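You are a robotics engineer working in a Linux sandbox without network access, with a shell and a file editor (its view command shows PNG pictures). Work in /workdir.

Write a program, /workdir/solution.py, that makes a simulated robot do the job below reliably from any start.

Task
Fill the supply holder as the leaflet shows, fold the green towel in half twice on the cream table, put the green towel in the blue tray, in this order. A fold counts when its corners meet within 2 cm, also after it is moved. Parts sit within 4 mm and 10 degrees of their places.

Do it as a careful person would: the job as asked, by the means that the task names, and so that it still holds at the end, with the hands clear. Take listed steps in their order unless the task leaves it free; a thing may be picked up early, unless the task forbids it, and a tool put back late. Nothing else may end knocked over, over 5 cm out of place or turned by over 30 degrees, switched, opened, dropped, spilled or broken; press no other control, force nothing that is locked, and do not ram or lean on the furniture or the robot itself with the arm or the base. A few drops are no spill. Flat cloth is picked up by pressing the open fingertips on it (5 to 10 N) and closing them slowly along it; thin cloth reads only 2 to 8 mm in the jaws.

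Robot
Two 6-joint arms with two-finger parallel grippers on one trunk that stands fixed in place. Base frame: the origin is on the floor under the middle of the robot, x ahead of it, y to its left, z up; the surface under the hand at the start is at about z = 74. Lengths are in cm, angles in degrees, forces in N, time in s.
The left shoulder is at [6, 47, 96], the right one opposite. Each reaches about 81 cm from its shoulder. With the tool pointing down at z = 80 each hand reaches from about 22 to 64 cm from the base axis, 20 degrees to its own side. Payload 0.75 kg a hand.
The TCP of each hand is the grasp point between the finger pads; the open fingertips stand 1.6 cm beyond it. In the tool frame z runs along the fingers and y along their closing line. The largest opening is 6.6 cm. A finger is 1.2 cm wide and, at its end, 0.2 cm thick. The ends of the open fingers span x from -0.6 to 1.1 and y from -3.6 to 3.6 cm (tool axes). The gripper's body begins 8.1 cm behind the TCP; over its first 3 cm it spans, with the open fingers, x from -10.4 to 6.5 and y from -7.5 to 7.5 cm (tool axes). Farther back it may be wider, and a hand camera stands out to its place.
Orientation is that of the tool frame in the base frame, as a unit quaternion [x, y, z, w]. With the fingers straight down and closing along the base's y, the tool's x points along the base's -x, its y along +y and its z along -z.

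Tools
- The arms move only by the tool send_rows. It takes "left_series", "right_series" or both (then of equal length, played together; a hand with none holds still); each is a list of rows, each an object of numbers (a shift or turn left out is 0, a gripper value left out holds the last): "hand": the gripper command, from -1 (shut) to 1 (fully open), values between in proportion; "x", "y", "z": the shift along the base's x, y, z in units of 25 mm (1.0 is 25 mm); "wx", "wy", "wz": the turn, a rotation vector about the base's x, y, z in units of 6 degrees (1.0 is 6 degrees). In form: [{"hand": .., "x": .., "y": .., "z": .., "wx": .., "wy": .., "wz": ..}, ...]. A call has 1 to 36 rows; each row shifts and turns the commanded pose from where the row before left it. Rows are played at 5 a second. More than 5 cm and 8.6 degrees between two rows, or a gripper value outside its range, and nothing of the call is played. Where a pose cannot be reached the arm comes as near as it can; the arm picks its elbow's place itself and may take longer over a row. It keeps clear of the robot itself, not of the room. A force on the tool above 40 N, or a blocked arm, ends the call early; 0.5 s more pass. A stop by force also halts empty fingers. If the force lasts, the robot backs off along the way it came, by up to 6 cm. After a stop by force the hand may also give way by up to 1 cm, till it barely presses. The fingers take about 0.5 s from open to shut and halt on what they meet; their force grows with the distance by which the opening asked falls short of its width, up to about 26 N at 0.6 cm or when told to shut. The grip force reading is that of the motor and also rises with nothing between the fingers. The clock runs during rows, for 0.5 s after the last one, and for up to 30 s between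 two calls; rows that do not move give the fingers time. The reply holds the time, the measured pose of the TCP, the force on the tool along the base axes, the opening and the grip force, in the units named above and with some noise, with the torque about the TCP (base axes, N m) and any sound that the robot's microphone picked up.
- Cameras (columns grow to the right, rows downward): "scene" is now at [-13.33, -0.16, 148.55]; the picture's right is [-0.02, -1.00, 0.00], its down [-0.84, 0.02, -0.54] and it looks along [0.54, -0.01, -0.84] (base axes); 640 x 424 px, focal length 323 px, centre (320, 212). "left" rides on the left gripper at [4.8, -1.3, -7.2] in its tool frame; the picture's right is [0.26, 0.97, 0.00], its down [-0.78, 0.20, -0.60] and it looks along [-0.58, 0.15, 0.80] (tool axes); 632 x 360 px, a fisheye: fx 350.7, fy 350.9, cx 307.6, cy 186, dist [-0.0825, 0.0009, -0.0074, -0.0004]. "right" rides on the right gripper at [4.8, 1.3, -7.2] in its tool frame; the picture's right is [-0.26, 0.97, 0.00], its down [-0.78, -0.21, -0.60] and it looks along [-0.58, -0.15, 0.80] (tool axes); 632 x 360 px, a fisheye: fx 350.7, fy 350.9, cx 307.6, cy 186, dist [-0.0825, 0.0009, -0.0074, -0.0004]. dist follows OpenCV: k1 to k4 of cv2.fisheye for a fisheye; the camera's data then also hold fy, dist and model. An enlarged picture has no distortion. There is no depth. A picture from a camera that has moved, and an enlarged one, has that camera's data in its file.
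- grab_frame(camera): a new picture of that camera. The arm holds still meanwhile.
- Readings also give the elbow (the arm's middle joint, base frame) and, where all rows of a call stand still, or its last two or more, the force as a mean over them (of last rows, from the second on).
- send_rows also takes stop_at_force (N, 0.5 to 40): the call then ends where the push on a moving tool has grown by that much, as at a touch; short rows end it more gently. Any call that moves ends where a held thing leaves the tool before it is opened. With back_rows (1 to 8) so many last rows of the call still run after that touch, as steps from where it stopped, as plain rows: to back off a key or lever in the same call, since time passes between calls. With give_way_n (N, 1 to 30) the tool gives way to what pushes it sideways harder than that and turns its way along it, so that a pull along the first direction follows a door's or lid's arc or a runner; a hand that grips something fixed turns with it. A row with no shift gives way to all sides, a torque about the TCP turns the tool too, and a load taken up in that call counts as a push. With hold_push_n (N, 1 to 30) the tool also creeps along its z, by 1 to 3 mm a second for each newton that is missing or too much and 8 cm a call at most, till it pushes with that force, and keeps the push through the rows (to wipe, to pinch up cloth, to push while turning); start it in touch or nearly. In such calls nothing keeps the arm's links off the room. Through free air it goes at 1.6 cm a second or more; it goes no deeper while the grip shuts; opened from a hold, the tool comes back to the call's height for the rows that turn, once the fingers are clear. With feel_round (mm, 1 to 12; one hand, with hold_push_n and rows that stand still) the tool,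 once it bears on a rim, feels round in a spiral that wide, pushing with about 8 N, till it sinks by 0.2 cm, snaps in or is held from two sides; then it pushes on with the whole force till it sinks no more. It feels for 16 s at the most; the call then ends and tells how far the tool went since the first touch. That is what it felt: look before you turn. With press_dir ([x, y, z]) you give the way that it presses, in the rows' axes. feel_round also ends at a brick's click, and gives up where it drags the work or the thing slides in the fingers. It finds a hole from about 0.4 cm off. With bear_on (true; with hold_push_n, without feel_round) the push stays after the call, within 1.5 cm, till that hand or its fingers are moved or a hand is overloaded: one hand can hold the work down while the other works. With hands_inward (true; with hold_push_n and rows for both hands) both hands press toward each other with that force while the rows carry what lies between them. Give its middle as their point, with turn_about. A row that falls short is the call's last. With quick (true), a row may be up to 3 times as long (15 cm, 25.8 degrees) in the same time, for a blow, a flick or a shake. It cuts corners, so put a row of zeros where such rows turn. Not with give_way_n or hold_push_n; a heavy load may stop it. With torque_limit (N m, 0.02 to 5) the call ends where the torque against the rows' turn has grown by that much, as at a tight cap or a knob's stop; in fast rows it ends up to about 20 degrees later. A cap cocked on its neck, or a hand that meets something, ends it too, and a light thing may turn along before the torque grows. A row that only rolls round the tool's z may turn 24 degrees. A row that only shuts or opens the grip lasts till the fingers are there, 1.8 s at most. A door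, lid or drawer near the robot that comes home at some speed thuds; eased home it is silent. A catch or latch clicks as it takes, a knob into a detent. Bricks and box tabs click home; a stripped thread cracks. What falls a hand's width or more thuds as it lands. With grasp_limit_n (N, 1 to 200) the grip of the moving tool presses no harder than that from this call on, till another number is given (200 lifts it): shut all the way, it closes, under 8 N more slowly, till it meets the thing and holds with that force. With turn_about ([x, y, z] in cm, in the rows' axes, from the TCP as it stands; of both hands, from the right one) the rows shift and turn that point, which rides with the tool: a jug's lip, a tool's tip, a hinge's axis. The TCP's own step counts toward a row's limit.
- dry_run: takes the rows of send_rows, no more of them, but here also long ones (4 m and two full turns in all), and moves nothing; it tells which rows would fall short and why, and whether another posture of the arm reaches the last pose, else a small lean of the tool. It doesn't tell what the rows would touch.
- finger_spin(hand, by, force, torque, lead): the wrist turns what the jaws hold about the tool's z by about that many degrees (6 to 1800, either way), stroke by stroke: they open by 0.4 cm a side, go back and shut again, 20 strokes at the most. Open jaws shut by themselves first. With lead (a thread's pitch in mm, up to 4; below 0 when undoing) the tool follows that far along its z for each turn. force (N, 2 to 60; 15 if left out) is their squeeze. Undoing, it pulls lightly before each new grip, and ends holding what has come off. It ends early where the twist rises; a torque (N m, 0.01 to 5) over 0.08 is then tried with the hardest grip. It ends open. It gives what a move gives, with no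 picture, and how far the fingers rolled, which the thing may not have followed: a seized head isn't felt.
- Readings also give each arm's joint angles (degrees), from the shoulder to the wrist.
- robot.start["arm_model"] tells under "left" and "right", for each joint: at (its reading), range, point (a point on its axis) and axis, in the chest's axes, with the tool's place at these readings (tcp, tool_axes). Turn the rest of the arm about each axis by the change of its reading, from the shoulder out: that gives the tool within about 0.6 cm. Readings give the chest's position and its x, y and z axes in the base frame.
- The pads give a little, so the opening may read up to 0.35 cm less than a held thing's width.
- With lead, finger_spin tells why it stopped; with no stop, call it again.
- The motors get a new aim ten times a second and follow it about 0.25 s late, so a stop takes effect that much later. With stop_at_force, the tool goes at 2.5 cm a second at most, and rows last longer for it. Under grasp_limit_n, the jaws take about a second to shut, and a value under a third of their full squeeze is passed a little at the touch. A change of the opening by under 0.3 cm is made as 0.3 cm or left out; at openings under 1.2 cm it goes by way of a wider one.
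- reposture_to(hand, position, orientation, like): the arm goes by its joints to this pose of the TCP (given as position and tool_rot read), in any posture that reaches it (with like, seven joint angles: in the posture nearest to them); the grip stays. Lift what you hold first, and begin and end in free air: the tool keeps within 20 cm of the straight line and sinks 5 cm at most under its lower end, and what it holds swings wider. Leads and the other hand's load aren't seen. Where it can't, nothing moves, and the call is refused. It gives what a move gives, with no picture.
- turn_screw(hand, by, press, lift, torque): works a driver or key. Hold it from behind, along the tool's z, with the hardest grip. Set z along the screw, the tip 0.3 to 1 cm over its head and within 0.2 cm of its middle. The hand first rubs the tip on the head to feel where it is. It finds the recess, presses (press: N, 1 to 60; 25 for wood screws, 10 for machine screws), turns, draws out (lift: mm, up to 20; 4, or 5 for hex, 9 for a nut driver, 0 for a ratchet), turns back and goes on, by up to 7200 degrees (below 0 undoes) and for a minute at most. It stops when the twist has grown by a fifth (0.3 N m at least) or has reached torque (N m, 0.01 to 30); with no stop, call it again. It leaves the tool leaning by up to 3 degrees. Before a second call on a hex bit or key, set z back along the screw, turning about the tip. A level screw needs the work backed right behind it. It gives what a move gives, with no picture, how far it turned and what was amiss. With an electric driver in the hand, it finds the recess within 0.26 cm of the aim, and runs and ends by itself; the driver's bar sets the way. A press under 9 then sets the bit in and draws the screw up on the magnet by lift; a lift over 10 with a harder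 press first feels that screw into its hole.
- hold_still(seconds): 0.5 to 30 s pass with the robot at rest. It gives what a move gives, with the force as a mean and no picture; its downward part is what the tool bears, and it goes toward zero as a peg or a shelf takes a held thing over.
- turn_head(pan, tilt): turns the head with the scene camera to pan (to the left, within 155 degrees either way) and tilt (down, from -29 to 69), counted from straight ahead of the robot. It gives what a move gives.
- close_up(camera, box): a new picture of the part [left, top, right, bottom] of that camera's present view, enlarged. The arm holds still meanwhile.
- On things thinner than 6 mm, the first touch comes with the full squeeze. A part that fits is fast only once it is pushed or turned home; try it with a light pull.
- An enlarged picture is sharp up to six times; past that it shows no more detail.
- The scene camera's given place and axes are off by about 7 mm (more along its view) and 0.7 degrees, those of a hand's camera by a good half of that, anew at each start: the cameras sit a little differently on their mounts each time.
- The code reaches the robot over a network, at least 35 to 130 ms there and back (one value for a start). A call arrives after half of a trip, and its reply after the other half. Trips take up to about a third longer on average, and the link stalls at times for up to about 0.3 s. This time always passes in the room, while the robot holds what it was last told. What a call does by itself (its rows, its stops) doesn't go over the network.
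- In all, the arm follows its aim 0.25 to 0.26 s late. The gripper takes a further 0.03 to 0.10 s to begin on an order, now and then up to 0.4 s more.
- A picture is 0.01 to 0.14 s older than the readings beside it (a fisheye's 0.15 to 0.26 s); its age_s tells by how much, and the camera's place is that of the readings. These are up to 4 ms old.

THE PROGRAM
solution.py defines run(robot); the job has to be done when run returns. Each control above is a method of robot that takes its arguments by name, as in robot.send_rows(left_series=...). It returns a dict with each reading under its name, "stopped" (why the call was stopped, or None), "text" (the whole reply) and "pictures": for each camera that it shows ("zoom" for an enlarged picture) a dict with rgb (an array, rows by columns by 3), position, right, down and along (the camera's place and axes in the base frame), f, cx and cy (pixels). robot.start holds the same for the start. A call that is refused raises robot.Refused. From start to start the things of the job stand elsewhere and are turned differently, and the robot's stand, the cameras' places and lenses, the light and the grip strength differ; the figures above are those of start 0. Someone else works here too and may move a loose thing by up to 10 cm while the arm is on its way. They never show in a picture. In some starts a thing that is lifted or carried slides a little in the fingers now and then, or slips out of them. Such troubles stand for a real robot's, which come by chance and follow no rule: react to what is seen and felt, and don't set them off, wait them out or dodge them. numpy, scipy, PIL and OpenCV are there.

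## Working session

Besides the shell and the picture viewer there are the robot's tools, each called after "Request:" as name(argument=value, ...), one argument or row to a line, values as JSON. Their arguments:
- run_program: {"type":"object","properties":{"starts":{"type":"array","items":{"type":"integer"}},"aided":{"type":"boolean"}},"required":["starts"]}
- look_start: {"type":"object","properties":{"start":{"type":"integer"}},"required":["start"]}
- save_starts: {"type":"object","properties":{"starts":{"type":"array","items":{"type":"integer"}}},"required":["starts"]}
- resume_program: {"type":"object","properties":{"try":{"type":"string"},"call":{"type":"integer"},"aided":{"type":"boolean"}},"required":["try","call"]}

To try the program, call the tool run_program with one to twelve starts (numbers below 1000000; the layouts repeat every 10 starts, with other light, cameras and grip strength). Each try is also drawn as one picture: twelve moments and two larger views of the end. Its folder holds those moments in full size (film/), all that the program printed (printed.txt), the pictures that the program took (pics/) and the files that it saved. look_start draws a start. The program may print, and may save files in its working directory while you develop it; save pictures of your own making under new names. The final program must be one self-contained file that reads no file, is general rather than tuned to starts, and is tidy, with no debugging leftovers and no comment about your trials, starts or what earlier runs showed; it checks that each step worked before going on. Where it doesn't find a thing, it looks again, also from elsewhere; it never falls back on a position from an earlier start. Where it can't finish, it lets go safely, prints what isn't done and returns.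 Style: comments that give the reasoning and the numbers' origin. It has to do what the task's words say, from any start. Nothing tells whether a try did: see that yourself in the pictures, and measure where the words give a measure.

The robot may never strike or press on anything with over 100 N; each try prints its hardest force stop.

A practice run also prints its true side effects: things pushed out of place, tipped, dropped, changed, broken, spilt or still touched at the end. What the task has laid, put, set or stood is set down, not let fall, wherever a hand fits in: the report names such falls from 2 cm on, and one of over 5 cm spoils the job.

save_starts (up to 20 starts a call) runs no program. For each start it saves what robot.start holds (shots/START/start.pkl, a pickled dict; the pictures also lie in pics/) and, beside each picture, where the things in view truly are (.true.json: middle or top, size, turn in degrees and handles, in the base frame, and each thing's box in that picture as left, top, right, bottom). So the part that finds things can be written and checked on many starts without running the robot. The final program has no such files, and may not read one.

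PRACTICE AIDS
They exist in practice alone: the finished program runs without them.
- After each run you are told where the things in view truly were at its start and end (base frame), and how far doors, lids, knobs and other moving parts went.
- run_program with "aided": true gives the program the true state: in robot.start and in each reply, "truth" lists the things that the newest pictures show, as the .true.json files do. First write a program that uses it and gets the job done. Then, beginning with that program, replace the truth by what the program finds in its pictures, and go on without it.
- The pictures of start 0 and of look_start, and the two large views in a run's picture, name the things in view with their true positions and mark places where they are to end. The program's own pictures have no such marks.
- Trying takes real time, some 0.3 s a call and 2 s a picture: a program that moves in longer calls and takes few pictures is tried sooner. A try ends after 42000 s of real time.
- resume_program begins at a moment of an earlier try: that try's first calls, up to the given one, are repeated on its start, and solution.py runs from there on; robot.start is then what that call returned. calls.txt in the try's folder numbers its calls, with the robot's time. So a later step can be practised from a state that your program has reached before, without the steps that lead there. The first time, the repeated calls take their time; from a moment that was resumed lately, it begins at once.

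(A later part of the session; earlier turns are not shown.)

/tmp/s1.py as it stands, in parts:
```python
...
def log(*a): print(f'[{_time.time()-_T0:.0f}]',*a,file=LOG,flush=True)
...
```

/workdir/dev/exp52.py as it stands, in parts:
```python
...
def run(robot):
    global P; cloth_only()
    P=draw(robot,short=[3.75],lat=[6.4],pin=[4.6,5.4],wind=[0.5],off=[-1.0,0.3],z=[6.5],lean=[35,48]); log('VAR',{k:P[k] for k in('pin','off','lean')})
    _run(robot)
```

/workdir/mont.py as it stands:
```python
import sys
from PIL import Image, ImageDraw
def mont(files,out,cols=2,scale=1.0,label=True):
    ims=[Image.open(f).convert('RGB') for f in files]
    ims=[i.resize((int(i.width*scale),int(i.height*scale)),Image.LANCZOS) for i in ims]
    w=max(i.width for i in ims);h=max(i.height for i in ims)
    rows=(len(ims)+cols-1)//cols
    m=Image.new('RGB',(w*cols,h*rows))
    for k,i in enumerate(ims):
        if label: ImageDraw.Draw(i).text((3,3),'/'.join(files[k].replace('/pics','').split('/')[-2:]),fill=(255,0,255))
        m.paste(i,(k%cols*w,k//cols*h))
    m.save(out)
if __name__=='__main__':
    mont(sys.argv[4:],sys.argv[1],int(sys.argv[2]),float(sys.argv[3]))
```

```bash
cd /workdir && cat dev/exp52.py && cat dev/t4.py
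```

```text
_run=run
def run(robot):
    global P; cloth_only()
    P=draw(robot,short=[3.75],lat=[6.4],pin=[4.6,5.4],wind=[0.5],off=[-1.0,0.3],z=[6.5],lean=[35,48]); log('VAR',{k:P[k] for k in('pin','off','lean')})
    _run(robot)
import glob,re,sys,numpy as np
def C(l):
    m=re.search(r'\+(\[\[.*\]\]) max (\S+) top (\S+)(?: (\S+))?',l); return (np.array(eval(m.group(1))),m.group(2),m.group(3),m.group(4)) if m else None
f=lambda c:' '.join('%4.1f'%v for v in c)
for n in sys.argv[1:]:
  for d in sorted(glob.glob(f'runs/{n}_*')):
    L=open(d+'/log.txt').read().split('\n'); g=lambda p,k=0:([l for l in L if p in l] or [''])[k]
    print(d[5:8],d[-3:],re.sub(r".*VAR |[{}' ]",'',g('VAR')),re.sub(r'.*w (\S+) tilt \S+ (in \S+).*',r'\2',g('SW level',-1)),re.sub(r'.*w (\S+) tilt \S+ in (\S+).*',r'>\2 w \1',g('SW end',-1)),*[re.sub(r'.*(SETBACK|TROUBLE)',r'\1',l)[:70] for l in L if 'SETBACK' in l or 'TROUBLE' in l])
    for name,l in [('fold',g('SEEN folded twice'))]+[(k,g('SNAP '+k,-1)) for k in(('freed','lifted','mid','in','dropped','END') if len(sys.argv)==2 else ('END',))]:
        s=C(l)
        if s and name in ('fold','freed','lifted','in','dropped','END'): print('   %-8s %s, %s, %s =%s'%(name,f(s[0][0]),f(s[0][1]),f(s[0][2][:2]),s[1]),s[3] if name!='fold' else '',s[2] if name=='END' else '')
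```

```bash
cd /workdir && python3 dev/t4.py 085 && ls runs/085_start358 && cat dev/devlib.py
```

```text
085 354 pin:5.4,off:-1.0,lean:48 in 5.4 >5.81 w 0.68 TROUBLE the towel does not lie within the tray
   fold      0.4 -0.5  0.2,  0.4 -0.9  0.8,  0.4 -1.4 =1.5  
   freed     0.4 -0.6  0.2,  0.4 -1.1  1.1,  0.5 -1.4 =1.6 0.68 
   lifted    0.4 -0.6  0.2,  0.2 -1.5  1.1,  0.5 -1.3 =1.9 0.3 
   in        0.2 -0.5  0.1, -0.4 -2.1  1.0,  0.2 -0.7 =2.4 0.3 
   dropped   0.2 -0.5  0.1, -0.4 -2.1  1.0,  0.2 -0.7 =2.4 2.51 
   END       0.2 -0.5  0.1, -0.3 -2.3  0.3,  0.2 -0.7 =2.3 0.0 80.4
085 355 pin:5.4,off:-1.0,lean:48 in 5.44 >5.95 w 0.9 TROUBLE the towel does not lie within the tray
   fold      0.9  0.6  0.1,  0.6 -0.4  0.9,  0.2 -1.3 =2.0  
   freed     0.8  0.8  0.1,  0.6 -0.4  0.7,  0.4 -1.3 =2.1 0.9 
   lifted    0.7  0.5  0.2,  0.4 -1.0  0.7,  0.3 -1.2 =1.8 0.76 
   in        0.9 -0.2  0.2,  0.4 -2.0  0.7,  0.2 -1.2 =2.2 0.76 
   dropped   0.9 -0.2  0.2,  0.4 -1.9  0.6,  0.2 -1.1 =2.0 2.45 
   END       0.9 -0.2  0.2,  0.2 -1.9  0.4,  0.1 -1.1 =2.0 0.0 78.9
085 356 pin:5.4,off:0.3,lean:48 in 5.1 >5.72 w 1.04 TROUBLE the towel does not lie within the tray
   fold      0.4 -0.5  0.1,  0.2 -1.0  0.5,  0.3 -1.2 =1.3  
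   freed     0.4 -0.5  0.2,  0.2 -1.3  1.5,  0.4 -1.2 =2.0 1.04 
   lifted    0.3 -0.6  0.2,  0.1 -1.4  1.4,  0.3 -1.3 =2.0 0.32 
   in        0.0 -0.4  0.3, -0.6 -1.6  1.3,  0.0 -1.5 =2.1 0.32 
   dropped   0.0 -0.4  0.3, -0.6 -1.5  1.3, -0.1 -1.5 =2.1 2.56 
   END       0.1 -0.4  0.3, -0.5 -1.5  1.1,  0.0 -1.6 =1.9 0.0 79.7
085 357 pin:4.6,off:-1.0,lean:48 in 4.66 >5.24 w 0.33 TROUBLE the towel does not lie within the tray
   fold      0.3 -1.3  0.3,  0.4 -1.7  1.2,  0.2 -1.5 =2.1  
   freed     0.4 -1.5  0.4,  0.5 -1.8  1.7,  0.4 -1.5 =2.5 0.33 
   lifted   -0.1 -1.8  0.3,  0.1 -2.1  1.6,  0.0 -1.5 =2.6 0.31 
   in       -0.1 -2.1  0.5,  0.0 -2.2  1.6, -0.2 -1.5 =2.7 0.31 
   dropped  -0.1 -2.1  0.5,  0.0 -2.2  1.6, -0.2 -1.5 =2.7 2.51 
   END      -0.1 -2.1  0.5,  0.0 -2.0  1.2, -0.1 -1.5 =2.3 0.0 81.7
085 358 pin:4.6,off:-1.0,lean:48 in 4.65 >5.29 w 0.99
   fold      0.1 -0.8  0.3, -0.1 -1.1  0.8,  0.2 -1.3 =1.4  
   freed     0.0 -0.8  0.3,  0.0 -1.2  1.4,  0.3 -1.2 =1.8 0.99 
   lifted    0.0 -0.9  0.3, -0.2 -1.6  0.9,  0.3 -1.2 =1.8 0.33 
   in        0.2 -0.7  0.3,  0.0 -1.4  0.6,  0.3 -0.9 =1.5 0.33 
   dropped   0.2 -0.7  0.3,  0.0 -1.3  0.7,  0.3 -0.9 =1.5 2.53 
   END       0.2 -0.7  0.3, -0.1 -1.4  0.6,  0.3 -0.9 =1.5 0.0 79.0
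085 359 pin:4.6,off:-1.0,lean:48 in 4.56 >5.3 w 1.08 TROUBLE the towel does not lie within the tray
   fold      0.5 -0.9  0.2,  0.0 -1.3  1.0,  0.2 -1.3 =1.6  
   freed     0.6 -0.9  0.3,  0.2 -1.5  1.4,  0.4 -1.3 =2.1 1.08 
   lifted    0.5 -0.9  0.3,  0.1 -1.4  1.3,  0.3 -1.3 =1.9 0.88 
   in        0.5 -0.7  0.3, -0.1 -1.6  1.2,  0.0 -1.2 =2.0 0.88 
   dropped   0.5 -0.7  0.3, -0.1 -1.5  1.2,  0.0 -1.2 =1.9 2.51 
   END       0.6 -0.7  0.3,  0.0 -1.5  1.1,  0.1 -1.2 =1.9 0.0 78.9
085 360 pin:4.6,off:-1.0,lean:35 in 4.6 >5.2 w 0.77
   fold      0.2 -0.7  0.2,  0.4 -1.0  1.2,  0.3 -1.4 =1.6  
   freed     0.2 -0.7  0.2,  0.5 -0.9  1.0,  0.5 -1.4 =1.5 0.77 
   lifted    0.1 -1.0  0.2,  0.5 -1.3  1.0,  0.3 -1.5 =1.7 0.36 
   in        0.0 -1.1  0.3,  0.2 -1.2  1.1, -0.3 -1.8 =1.8 0.36 
   dropped   0.0 -1.2  0.3,  0.2 -1.3  1.0, -0.4 -1.9 =1.9 2.46 
   END       0.0 -1.1  0.4,  0.3 -1.2  1.0, -0.3 -1.8 =1.8 0.0 78.0
085 361 pin:4.6,off:0.3,lean:48 in 4.6 >5.39 w 1.22
   fold      0.6 -0.6  0.2,  0.4 -1.0  0.9,  0.2 -1.3 =1.4  
   freed     0.5 -0.6  0.2,  0.4 -1.3  1.4,  0.3 -1.3 =2.0 1.22 
   lifted    0.6 -0.7  0.2,  0.5 -1.1  1.3,  0.3 -1.3 =1.8 0.35 
   in        0.5 -0.4  0.1,  0.6 -0.4  1.2,  0.2 -0.9 =1.5 0.35 
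   dropped   0.6 -0.3  0.1,  0.6 -0.3  1.2,  0.2 -0.9 =1.6 2.46 
   END       0.5 -0.3  0.2,  0.4 -0.3  1.1,  0.1 -0.9 =1.5 0.0 77.4
085 362 pin:5.4,off:-1.0,lean:48 in 5.47 >6.07 w 1.22 TROUBLE the towel does not lie within the tray
   fold     -0.1 -0.9  0.3,  0.0 -1.3  1.0,  0.0 -1.4 =1.6  
   freed     0.0 -0.9  0.3,  0.0 -1.6  1.4,  0.2 -1.4 =2.1 1.22 
   lifted    0.0 -0.9  0.3, -0.2 -2.1  1.2,  0.2 -1.4 =2.4 0.32 
   in        0.1 -0.8  0.3, -0.1 -2.1  1.2,  0.2 -1.0 =2.4 0.32 
   dropped   0.1 -0.7  0.3, -0.1 -2.0  1.1,  0.2 -1.0 =2.3 2.53 
   END       0.1 -0.7  0.3, -0.2 -1.9  1.0,  0.1 -1.0 =2.2 0.0 79.0
085 363 pin:4.6,off:-1.0,lean:48 in 4.67 >5.41 w 1.12
   fold     -0.3 -0.3  0.2, -0.6 -0.7  0.9,  0.2 -1.3 =1.4  
   freed    -0.3 -0.4  0.2, -0.5 -0.9  1.0,  0.4 -1.4 =1.5 1.12 
   lifted   -0.4 -0.3  0.2, -0.6 -0.6  0.9,  0.2 -1.4 =1.5 0.42 
   in       -0.4 -0.4  0.2, -0.6 -0.5  0.8, -0.1 -1.5 =1.5 0.4 
   dropped  -0.4 -0.4  0.2, -0.6 -0.5  0.8, -0.1 -1.5 =1.5 2.49 
   END      -0.5 -0.3  0.2, -0.6 -0.5  0.8, -0.1 -1.4 =1.4 0.0 79.0
085 364 pin:5.4,off:-1.0,lean:35 in 5.24 >5.65 w 1.03 TROUBLE the towel does not lie within the tray
   fold     -0.2 -0.8  0.2, -0.4 -1.0  0.7,  0.2 -1.3 =1.3  
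   freed    -0.2 -1.0  0.3, -0.3 -1.5  1.3,  0.4 -1.2 =2.0 0.99 
   lifted   -0.3 -1.5  0.3, -0.4 -1.9  1.2,  0.3 -1.2 =2.3 0.34 
   in       -0.3 -2.0  0.2, -0.4 -2.0  0.9,  0.2 -0.5 =2.2 0.34 
   dropped  -0.4 -2.0  0.2, -0.5 -2.0  0.9,  0.1 -0.5 =2.2 2.55 
   END      -0.4 -2.0  0.2, -0.5 -1.9  0.9,  0.1 -0.5 =2.2 0.0 80.1
085 367 pin:4.6,off:-1.0,lean:35 in 4.5 >4.81 w 0.92
   fold      0.9  0.1  0.2,  1.3 -0.4  1.2,  0.5 -1.3 =1.8  
   freed     0.7  0.0  0.2,  1.1 -0.3  1.4,  0.7 -1.3 =1.8 0.92 
   lifted    0.7 -0.2  0.2,  0.5 -1.7  1.4,  0.4 -1.4 =2.3 0.31 
   in        0.6  0.0  0.0,  0.4 -0.3 -1.1,  0.1  0.0 =2.2 0.31 
   dropped   0.7  0.0  0.0,  0.5 -0.3 -1.1,  0.1  0.0 =2.2 2.52 
   END       0.7  0.0  0.0,  0.3 -0.3 -1.2,  0.1  0.0 =2.2 0.0 78.4
cal.pkl
calls.txt
film
film.png
k001.jpg
k002.jpg
k003.jpg
k004.jpg
k005.jpg
k006.jpg
k007.jpg
k008.jpg
k009.jpg
k010.jpg
k011.jpg
k012.jpg
k013.jpg
k014.jpg
k015.jpg
k016.jpg
log.txt
pics
printed.txt
rec.pkl
scn.pkl
solution.py

# ---- dev helpers
import pickle as _pickle
LOG=open('log.txt','w')
np.set_printoptions(precision=2,suppress=True,linewidth=200)
import time as _time
_T0=_time.time()
def log(*a): print(f'[{_time.time()-_T0:.0f}]',*a,file=LOG,flush=True)
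def truth(rig,name):
    for t in rig.state.get('truth',[]):
        if t['name']==name: return t
def st(arm):
    p,R=arm.pose()
    return f"{arm.side} t={arm.rig.state['t']} p={p} w={rotvec(R@DOWN.T)} F={arm.reading('force')} width={arm.width} gf={arm.reading('gripper_force')}"
def fold_err(rig):
    t=truth(rig,'green towel');c=np.array(t['own_corners']);return f"L {c[3]-c[0]} R {c[2]-c[1]} open {t['lies_open']} top {t['top_z']}"
def tipof(a):
    p,R=a.pose(); return p+TIP*R[:,2]
_K=[0]
def keep(view,things,others=(),mask=None):
    im=view.rgb.copy()
    if mask is not None: im[mask>0]=im[mask>0]//2+np.uint8([40,0,0])
    for t in things:
        for a in seen_edges(view,t,others,mask)[1]: cv2.circle(im,(int(a[0]*16),int(a[1]*16)),11,(0,255,255),-1,cv2.LINE_AA,4)
    _K[0]+=1; cv2.imwrite(f'k{_K[0]:03d}.jpg',im[:,:,::-1])
def tpart(rig,name):
    t=next((t for t in rig.state.get('truth',[]) if all(w in t['name'] for w in name.split())),None)
    return t and (t['centre'],t['tilt'])
def tfoot(rig,part):
    t=next((t for t in rig.state.get('truth',[]) if all(w in t['name'] for w in part.name.split())),None)
    return t and (np.array(t['centre'])-[0,0,part.height/2+74.8],t['tilt'])

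def cs(rig,shot=None):
    if shot is not None: rig.zoom(shot+block([-17,-22,0],[17,22,5]))
    t=truth(rig,'green towel')
    if not t: return 'no truth'
    c=np.array(t['own_corners']);return f"{(c[0]).round(1).tolist()}+{(c[1:]-c[0]).round(1).tolist()} max {norm(c[:,None]-c[None]).max():.1f} top {t['top_z']}"
def keept(t):
    im=t.plan.draw(t.view,t.view.rgb)[90:-90,90:-90].copy()
    for a in t.plan.index(t.outline[::3])-90: im[int(np.clip(a[1],0,im.shape[0]-1)),int(np.clip(a[0],0,im.shape[1]-1))]=(255,0,0)
    _K[0]+=1; cv2.imwrite(f'k{_K[0]:03d}.jpg',np.rot90(im.transpose(1,0,2),2)[:,:,::-1])

def snap(rig,name,p,r=12):
    v=rig.zoom(p+block([-r,-r,0],[r,r,3])); _K[0]+=1; cv2.imwrite(f'k{_K[0]:03d}.jpg',v.rgb[:,:,::-1]); log('SNAP',name,_K[0],cs(rig),round(rig.right.width,2),tipof(rig.right))
def savecal(rig,**k):
    _pickle.dump(dict(k,arms=[{n:getattr(a,n,None) for n in ('sightings','weights','mount','model')} for a in (rig.left,rig.right)],err=rig.scene_error,frame={n:(v if n!='rgb' else None) for n,v in rig.frame.__dict__.items()}),open('cal.pkl','wb'))
def loadcal(robot):
    import base64
    c=_pickle.loads(base64.b64decode(CAL)); st0=dict(robot.start); st0['arm_model']={s:d['model'] for s,d in zip(('left','right'),c['arms'])}
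    class R: start=st0
    rig=Rig(R); rig.robot=robot
    for a,d in zip((rig.left,rig.right),c['arms']): a.__dict__.update(d)
    rig.scene_error=c['err']; rig.frame=View.__new__(View); rig.frame.__dict__.update(c['frame'])
    return rig,c
def corners(rig):
    t=truth(rig,'green towel'); return np.array(t['own_corners']) if t else np.zeros((4,3))
SKIP_FILL=False
def shot(arm,name):
    v=arm.view(arm.rig.call("grab_frame",camera=arm.side)["pictures"][arm.side]); _K[0]+=1
    im=v.rgb[:,:,::-1].copy(); cv2.putText(im,f'{name} {arm.width:.2f}',(200,20),0,.6,(255,0,255),2); cv2.imwrite(f'k{_K[0]:03d}.jpg',im); log('SHOT',name,_K[0],arm.width,tipof(arm),cs(arm.rig))
def saveview(a,name):
    v=a.view(a.rig.call('grab_frame',camera=a.side)['pictures'][a.side]); _pickle.dump({k:x for k,x in v.__dict__.items() if k!='maps'},open(f'{name}_{a.side}.pkl','wb'))
def draw(robot,**k):
    rng=np.random.default_rng(int(abs(robot.start['left_position'][0]*1e4+robot.start['pictures']['scene']['rgb'].sum())))
    return {n:v[rng.integers(len(v))] for n,v in k.items()}
def pat(rig,spots,z=1.0):
    arm=rig.right; pack=look_for(rig,find_towel,'towel'); c=pack.corners
    for a,b in spots:
        p=c[1]+a*AHEAD+b*unit(c[0]-c[1]); R=tool(90)
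        arm.go(tips(p,9,R),tips(p,4,R),speed=17,opening=0.3); arm.go(tips(p,z,R),speed=5); log('  pat',tipof(arm),arm.reading('force')); arm.go(tips(p,7,R),speed=12)
    rig.park(); snap(rig,'PATTED',pack.middle)
def after(*a): pass
def cloth_only():
    global SKIP_FILL; SKIP_FILL=True
    def cal(s):
        first_sighting(s.arm,look_for(s.rig,find_towel,'towel')); s.rig.park()
    Filler.calibrate=cal
def rel(rig):
    t=truth(rig,'blue tray'); c=corners(rig)
    return (c[0]-t['centre'])[:2] if t else None

REC=[]
def record(arm,name,**k):
    v=arm.view(arm.rig.call("grab_frame",camera=arm.side)["pictures"][arm.side])
    REC.append(dict(k,name=name,P=dict(P),width=arm.width,corners=corners(arm.rig),view={n:x for n,x in v.__dict__.items() if n!='maps'}))
    _pickle.dump(REC,open('rec.pkl','wb')); log('REC',name,len(REC)-1,arm.width,cs(arm.rig))
def before(self): pass

SCN=[]
def scene(rig,name,v):
    SCN.append(dict(name=name,corners=corners(rig),tip=tipof(rig.right),view={n:x for n,x in v.__dict__.items() if n!='maps'})); _pickle.dump(SCN,open('scn.pkl','wb'))
```

```bash
cd /workdir && cat src/20_robot.py src/90_main.py
```

```text
# ---------------------------------------------------------------- arms

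def finger_rings(opening):
    """Cross-sections of both fingers from tip to root, in tool axes, four corners each (measured in side views)."""
    sections = [(1.7, -0.5, 0.75, 0.0, 0.25), (0.85, -0.75, 0.95, 0.0, 0.5), (0.0, -1.0, 1.1, 0.0, 0.8),
                (-1.0, -1.35, 1.3, 0.05, 1.2), (-2.0, -1.7, 1.5, 0.1, 1.6), (-3.0, -2.15, 1.8, 0.15, 2.0),
                (-4.0, -2.6, 2.1, 0.2, 2.3), (-5.5, -3.1, 2.8, 0.3, 2.7)]   # z, x from, x to, inner and outer face
    return np.array([[[[x, side * (opening / 2 + y), z] for x in (x0, x1) for y in (inner, outer)]
                      for z, x0, x1, inner, outer in sections] for side in (-1, 1)])


def hand_points(opening):
    """Points on the outside of the hand, in tool axes: fingers, their rail, and the cameras on both sides."""
    rings = finger_rings(opening)
    boxes = [([-2, -7.6, -9.8], [2, 7.6, -7.3]), ([2, -2.3, -9.4], [6.4, 2.3, -7.0]), ([-12, -2.3, -13.8], [-7, 2.3, -9.4])]
    solid = [np.stack(np.meshgrid(*(np.linspace(a, b, int((b - a) / 1.5) + 2) for a, b in zip(*box))), -1) for box in boxes]
    return np.vstack([p.reshape(-1, 3) for p in [rings, (rings[:, :, 1] + rings[:, :, 3]) / 2] + solid])


def tool(yaw=0.0, lean=0.0):
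    """Tool axes: fingers down, the hand leaning back towards the robot by lean, all turned about the vertical by yaw."""
    return rot([0, 0, yaw]) @ rot([0, -lean, 0]) @ DOWN


def tips(xy, height, axes):
    """The pose that has the middle of the fingertips this high over the table."""
    return at(xy, TABLE + height) - TIP * axes[:, 2], axes


class Arm:
    """One arm: its kinematics and what has been learned of the error of its readings.

    'True' poses are in the frame of the scene camera, in which everything is located.
    """

    JOINTS = [0, 1, 3, 4, 5, 6]    # the third of the seven listed joints is locked
    REACH = 59.3                   # shoulder to wrist: 60.6 when stretched, less a margin
    WRIST = 20.0                   # wrist to TCP (arm model)
    # Degrees that each joint's command has to go back before friction lets the joint follow. Measured by
    # reversing them, and taken a little low so as not to overshoot; the shoulder's holds at 50 cm of reach.
    PLAY = np.array([0.35, 1.3, 0.9, 0.2, 0.1, 0.0])

    def __init__(self, rig, side):
        self.rig, self.side = rig, side
        self.sign = 1 if side == "left" else -1
        self.model = rig.state["arm_model"][side]
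        self.chest = np.array(rig.state["chest position"], float)
        self.shoulder = self.chest + self.model["point"][1]
        self.sightings = []        # (read TCP, Jacobian, error as turn and shift)
        self.mount = None          # true less given place of the hand camera, tool axes
        self.lead = np.zeros(6)    # where each joint's command stands in its play, from -1 to 1

    def reading(self, name):
        return self.rig.state[f"{self.side}_{name}"]

    @property
    def width(self):
        return self.reading("grip_width")

    def read_pose(self):
        return np.array(self.reading("position"), float), Rotation.from_quat(self.reading("tool_rot")).as_matrix()

    def _kinematics(self, angles):
        """TCP, tool axes, and the Jacobian (turn, shift) per degree of each joint."""
        m, turn, shift, axes, points = self.model, np.eye(3), self.chest, [], []
        for j in self.JOINTS:
            axis, point = np.array(m["axis"][j]), np.array(m["point"][j])
            axes.append(turn @ axis)
            points.append(turn @ point + shift)
            step = rot(axis * (angles[j] - m["at"][j]))
            shift, turn = shift + turn @ (point - step @ point), turn @ step
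        tcp, axes = turn @ m["tcp"] + shift, np.array(axes)
        jacobian = np.hstack([axes, np.radians(np.cross(axes, tcp - np.array(points)))]).T
        return tcp, turn @ np.array(m["tool_axes"]).T, jacobian

    def _jacobian_at(self, pos, axes):
        angles = np.array(self.reading("joint angles"), float)
        for _ in range(25):
            tcp, tool, jacobian = self._kinematics(angles)
            miss = np.r_[rotvec(axes @ tool.T), pos - tcp]
            if norm(miss) < 0.3:
                break
            step = np.linalg.solve(jacobian.T @ jacobian + 1e-3 * np.eye(6), jacobian.T @ miss)
            angles[self.JOINTS] += step / max(1, np.abs(step).max() / 20)
        return jacobian

    @staticmethod
    def _covariance(a, b):
        """Prior of the error at two poses: offsets of the joints (the wrist's are the large ones),
        the scene camera's own error, and a part that changes over a hand's length or two."""
        joints = np.diag(np.square([1.0, 1.0, 1.0, 4.0, 2.0, 3.0]))
        common = np.diag(np.square([0.5] * 3 + [1.0] * 3))
        local = np.diag(np.square([0.5] * 3 + [0.35] * 3)) * np.exp(-0.5 * (norm(a[0] - b[0]) / 15) ** 2)
        return a[1] @ joints @ b[1].T + common + local

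    def learn(self, pos, axes):
        """Note that the tool is truly at this pose now."""
        read_pos, read_axes = self.read_pose()
        error = np.r_[rotvec(axes @ read_axes.T), pos - read_pos]
        self.sightings = [s for s in self.sightings if norm(s[0] - read_pos) > 2.5]
        self.sightings.append((read_pos, self._jacobian_at(read_pos, read_axes), error))
        play = np.diag(np.square([0.35] * 3 + [0.15] * 3) .tolist() * len(self.sightings))
        gram = np.block([[self._covariance(a, b) for b in self.sightings] for a in self.sightings])
        self.weights = np.linalg.solve(gram + play, np.concatenate([s[2] for s in self.sightings]))

    def error(self, pos, axes):
        """Expected error (turn, shift) of the readings at a pose: a Gaussian process over the sightings."""
        if not self.sightings:
            return np.zeros(6)
        here = (pos, self._jacobian_at(pos, axes))
        return np.hstack([self._covariance(here, s) for s in self.sightings]) @ self.weights

    def pose(self):
        """Best estimate of the true pose."""
        pos, axes = self.read_pose()
        error = self.error(pos, axes)
        return pos + error[3:], rot(error[:3]) @ axes

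    def fingertips(self):
        """Best estimate of the point between the fingertips."""
        pos, axes = self.pose()
        return pos + TIP * axes[:, 2]

    def to_reading(self, pos, axes):
        """What the arm will read when it is truly at this pose."""
        error = np.zeros(6)
        for _ in range(2):
            error = self.error(pos - error[3:], rot(-error[:3]) @ axes)
        return pos - error[3:], rot(-error[:3]) @ axes

    def reaches(self, pos, axes):
        pos, axes = self.to_reading(np.asarray(pos, float), axes)
        return norm(pos - self.WRIST * axes[:, 2] - self.shoulder) < self.REACH

    def reachable(self, xy, height, axes):
        """The fingertips' pose, with the hand leaning back towards the robot as far as the reach asks."""
        for lean in range(0, 31, 2):
            pose = tips(xy, height, rot([0, -lean, 0]) @ axes)
            if self.reaches(*pose):
                break
        return pose

    def look(self):
        """A hand picture, its camera placed by the best estimate; view.tcp and view.tool are the pose with it."""
        self.rig.call("hold_still", seconds=0.5)  # the picture is up to 0.26 s old: let the arm settle
        return self.view(self.rig.call("grab_frame", camera=self.side)["pictures"][self.side])

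    def view(self, picture):
        view, (read_pos, read_axes) = View(picture), self.read_pose()
        if self.mount is not None:
            view.pos = view.pos + read_axes @ self.mount
        view = view.moved(self.error(read_pos, read_axes), read_pos)
        view.tcp, view.tool = self.pose()
        return view

    def correct(self, change):
        """Learn from a picture whose camera had to be moved by change (about the TCP) to fit."""
        pos, axes = self.pose()
        self.learn(pos + change[3:], rot(change[:3]) @ axes)

    def go(self, *poses, **options):
        return self.rig.move({self: poses}, **options)

    def can_go(self, *poses):
        """Whether the robot itself expects to get through these poses."""
        reply = self.rig.robot.dry_run(**{f"{self.side}_series": [row(leg) for leg in self.legs(poses)]})
        return not reply.get(f"{self.side} hand would fall short")

    def legs(self, poses):
        """The (turn, shift) from each of these true poses to the next, beginning where the tool is."""
        read = [self.read_pose()] + [self.to_reading(np.asarray(p, float), r) for p, r in poses]
        return [np.r_[rotvec(b[1] @ a[1].T), b[0] - a[0]] for a, b in zip(read, read[1:])]

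    def rows(self, steps):
        """Rows for these steps (turn, shift), with the play added for each joint that reverses."""
        angles, rows = np.array(self.reading("joint angles"), float), []
        for step in steps:
            tcp, _, jacobian = self._kinematics(angles)
            turns = np.linalg.solve(jacobian.T @ jacobian + 1e-5 * np.eye(6), jacobian.T @ step).clip(-20, 20)
            angles[self.JOINTS] += turns
            cross = np.clip(self.lead + np.clip(turns / 0.08, -1, 1), -1, 1) - self.lead
            self.lead += cross
            play = self.PLAY * [1, norm((tcp - self.shoulder)[:2]) / 50, 1, 1, 1, 1]
            rows.append(row(step + jacobian @ (cross * play / 2)))
        return rows

    def nudge(self, point, shift, down=0.0):
        """Shift a point of the tool (tool axes) sideways by a few millimetres while the tool sinks by down.

        The shift is left to the wrist, whose play is the smallest: half a centimetre tilts the tool by under
        two degrees, and shoulder and elbow need not reverse. A small roll to and fro keeps the wrist from sticking.
        """
        axes = self.pose()[1]
        wrist = self._kinematics(np.array(self.reading("joint angles"), float))[2][:, 3:5]
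        moves = wrist[3:] + np.radians(np.cross(wrist[:3].T, axes @ point)).T
        step = wrist @ np.linalg.lstsq(moves[:2], shift[:2], rcond=0.1)[0].clip(-3, 3) - np.r_[0, 0, 0, UP * down]
        roll = np.r_[2 * self.read_pose()[1][:, 2], 0, 0, 0]
        return self.send(self.rows([step / 2 + roll, step / 2 - roll]))["stopped"]

    def send(self, rows, **options):
        return self.rig.call("send_rows", **{f"{self.side}_series": rows}, **options)

    def grip(self, width, rows=3, **options):
        return self.send([{"hand": hand_value(width)}] + [{}] * (rows - 1), **options)


def hand_value(width):
    """Gripper command for an opening in cm."""
    return float(np.clip(2 * width / FULL - 1, -1, 1))


def row(step):
    """A row of send_rows from a turn in degrees and a shift in cm."""
    return dict(zip(("wx", "wy", "wz", "x", "y", "z"), (np.asarray(step, float) / np.repeat([6, 2.5], 3)).tolist()))


SCENE_PIVOT = np.array([50.0, 0.0, TABLE])


class Rig:
    """The robot with its latest readings."""

    def __init__(self, robot):
        self.robot, self.state = robot, dict(robot.start)
        self.left, self.right = Arm(self, "left"), Arm(self, "right")
        self.frame = None                 # the scene camera's whole view, for aiming its enlargements
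        self.scene_error = np.zeros(6)    # its true less its given place: turn about SCENE_PIVOT, shift

    def call(self, name, **arguments):
        reply = getattr(self.robot, name)(**arguments)
        self.state.update(reply)
        return reply

    def move(self, paths, speed=15.0, opening=None, **options):
        """Lead one or both tools through lists of true poses, at speed cm/s. Returns why it stopped, or None."""
        steps = {arm: [] for arm in paths}
        for legs in zip(*(arm.legs(poses) for arm, poses in paths.items())):
            # Five rows a second; 3.4 cm and 6 degrees a row leave room for the play under the rows' limit.
            count = int(np.ceil(max(max(norm(leg[3:]) * 5 / min(speed, 17), norm(leg[:3]) / 6, 2) for leg in legs)))
            for arm, leg in zip(paths, legs):
                steps[arm] += [leg / count] * count
        series = {arm: arm.rows(steps[arm]) for arm in paths}
        for rows in series.values():
            if opening is not None:
                rows[0]["hand"] = hand_value(opening)
        total = len(next(iter(series.values())))
        for first in range(0, total, 36):
            part = {f"{arm.side}_series": rows[first:first + 36] for arm, rows in series.items()}
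            stopped = self.call("send_rows", **part, **options)["stopped"]
            if stopped:
                return stopped
        return None

    def park(self):
        """Both hands up and to the sides, where they hide nothing from the scene camera."""
        self.move({arm: [([25, arm.sign * 50, 108], DOWN)] for arm in (self.left, self.right)}, speed=20)

    def withdraw(self):
        """Let go of anything in the fingers, go straight up out of the way of things, and park."""
        arms = (self.left, self.right)
        for arm in arms:
            arm.grip(FULL)
        self.move({arm: [(at(pos, max(pos[2], TABLE + 14)), axes)] for arm in arms for pos, axes in [arm.pose()]}, 12)
        self.park()

    def aim_head(self, pan, tilt):
        self.call("turn_head", pan=pan, tilt=tilt)
        self.call("hold_still", seconds=0.5)
        self.frame = View(self.call("grab_frame", camera="scene")["pictures"]["scene"])

    def zoom(self, points, margin=4):
        """An enlarged scene picture that shows these points."""
        frame = self.frame.moved(self.scene_error, SCENE_PIVOT)
        uv = frame.project(np.asarray(points, float).reshape(-1, 3))
        low = np.clip(uv.min(0) - margin, 0, frame.size - 20)
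        high = np.clip(uv.max(0) + margin, low + 19, frame.size - 1)
        reply = self.call("close_up", camera="scene", box=[int(v) for v in np.r_[low, high]])
        return View(reply["pictures"]["zoom"]).moved(self.scene_error, SCENE_PIVOT)


def persist(rig, step, *arguments, tries=3):
    """Do a step, starting it afresh with empty, parked hands after each setback."""
    for _ in range(tries):
        try:
            return step(*arguments)
        except Setback as setback:
            reason = str(setback)
            print(f"Setback: {reason}.")
            log('SETBACK',reason) #DEV
            rig.withdraw()
    raise Trouble(reason)

# ---------------------------------------------------------------- the job

def survey(rig):
    """Clear the view, correct the scene camera, and find what stays put: holder, leaflet and table edge."""
    rig.park()
    rig.aim_head(*HEAD_VIEWS[0])
    overview = rig.zoom(OVERVIEW)
    holder, tray = look_for(rig, find_holder, "the holder", overview), look_for(rig, find_tray, "the tray", overview)
    holder = level_scene(rig, holder, tray, overview.pos)[0]
    overview = overview.moved(rig.scene_error, SCENE_PIVOT)
    seats, leaflet = look_for(rig, find_leaflet, "the leaflet", overview)
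    table_edge = look_for(rig, find_table_edge, "the table's edge", overview)
    return Filler(rig, holder, leaflet, seats), Folder(rig, table_edge, tray)


def run(robot):
    rig = Rig(robot)
    to_do = ["fill the holder", "fold the towel once", "fold it again", "put it in the tray"]
    try:
        filler, folder = survey(rig)
        persist(rig, filler.calibrate)
        if not SKIP_FILL: #DEV
            filler.fill()
        to_do.pop(0)
        persist(rig, folder.first_fold)
        to_do.pop(0)
        folder.smooth_crease()
        persist(rig, folder.second_fold)
        to_do.pop(0)
        persist(rig, folder.transfer)
        folder.check_stowed()
        print("All done.")
    except (Trouble, robot.Refused) as trouble:
        log('TROUBLE',trouble) #DEV
        rig.withdraw()
        print(f"Stopped: {trouble}. Not done: {'; '.join(to_do)}.")
```

```bash
cd /workdir && grep -H "SNAP END" runs/085_*/log.txt | cut -c1-60; python3 - <<'E'
import glob,re,subprocess
fs=[]
for d in sorted(glob.glob('runs/085_*')):
    L=open(d+'/log.txt').read()
    m=re.search(r'SNAP END (\d+)',L)
    fs.append(f'{d}/k{int(m.group(1)):03d}.jpg')
subprocess.run(['python3','mont.py','pics/m.png','4','0.6']+fs)
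E
```

```text
runs/085_start354/log.txt:[2050] SNAP END 16 [35.1, -27.4, 7
runs/085_start355/log.txt:[2050] SNAP END 16 [35.1, -27.0, 7
runs/085_start356/log.txt:[1895] SNAP END 16 [37.6, -26.5, 7
runs/085_start357/log.txt:[2095] SNAP END 16 [46.8, -26.7, 7
runs/085_start358/log.txt:[1987] SNAP END 16 [35.5, -27.5, 7
runs/085_start359/log.txt:[2012] SNAP END 16 [36.7, -25.4, 7
runs/085_start360/log.txt:[1834] SNAP END 16 [40.1, -27.1, 7
runs/085_start361/log.txt:[1900] SNAP END 16 [37.1, -27.4, 7
runs/085_start362/log.txt:[2000] SNAP END 16 [40.2, -27.2, 7
runs/085_start363/log.txt:[1895] SNAP END 16 [37.3, -26.6, 7
runs/085_start364/log.txt:[1986] SNAP END 16 [37.4, -26.9, 7
runs/085_start367/log.txt:[1903] SNAP END 16 [45.9, -30.3, 7
```

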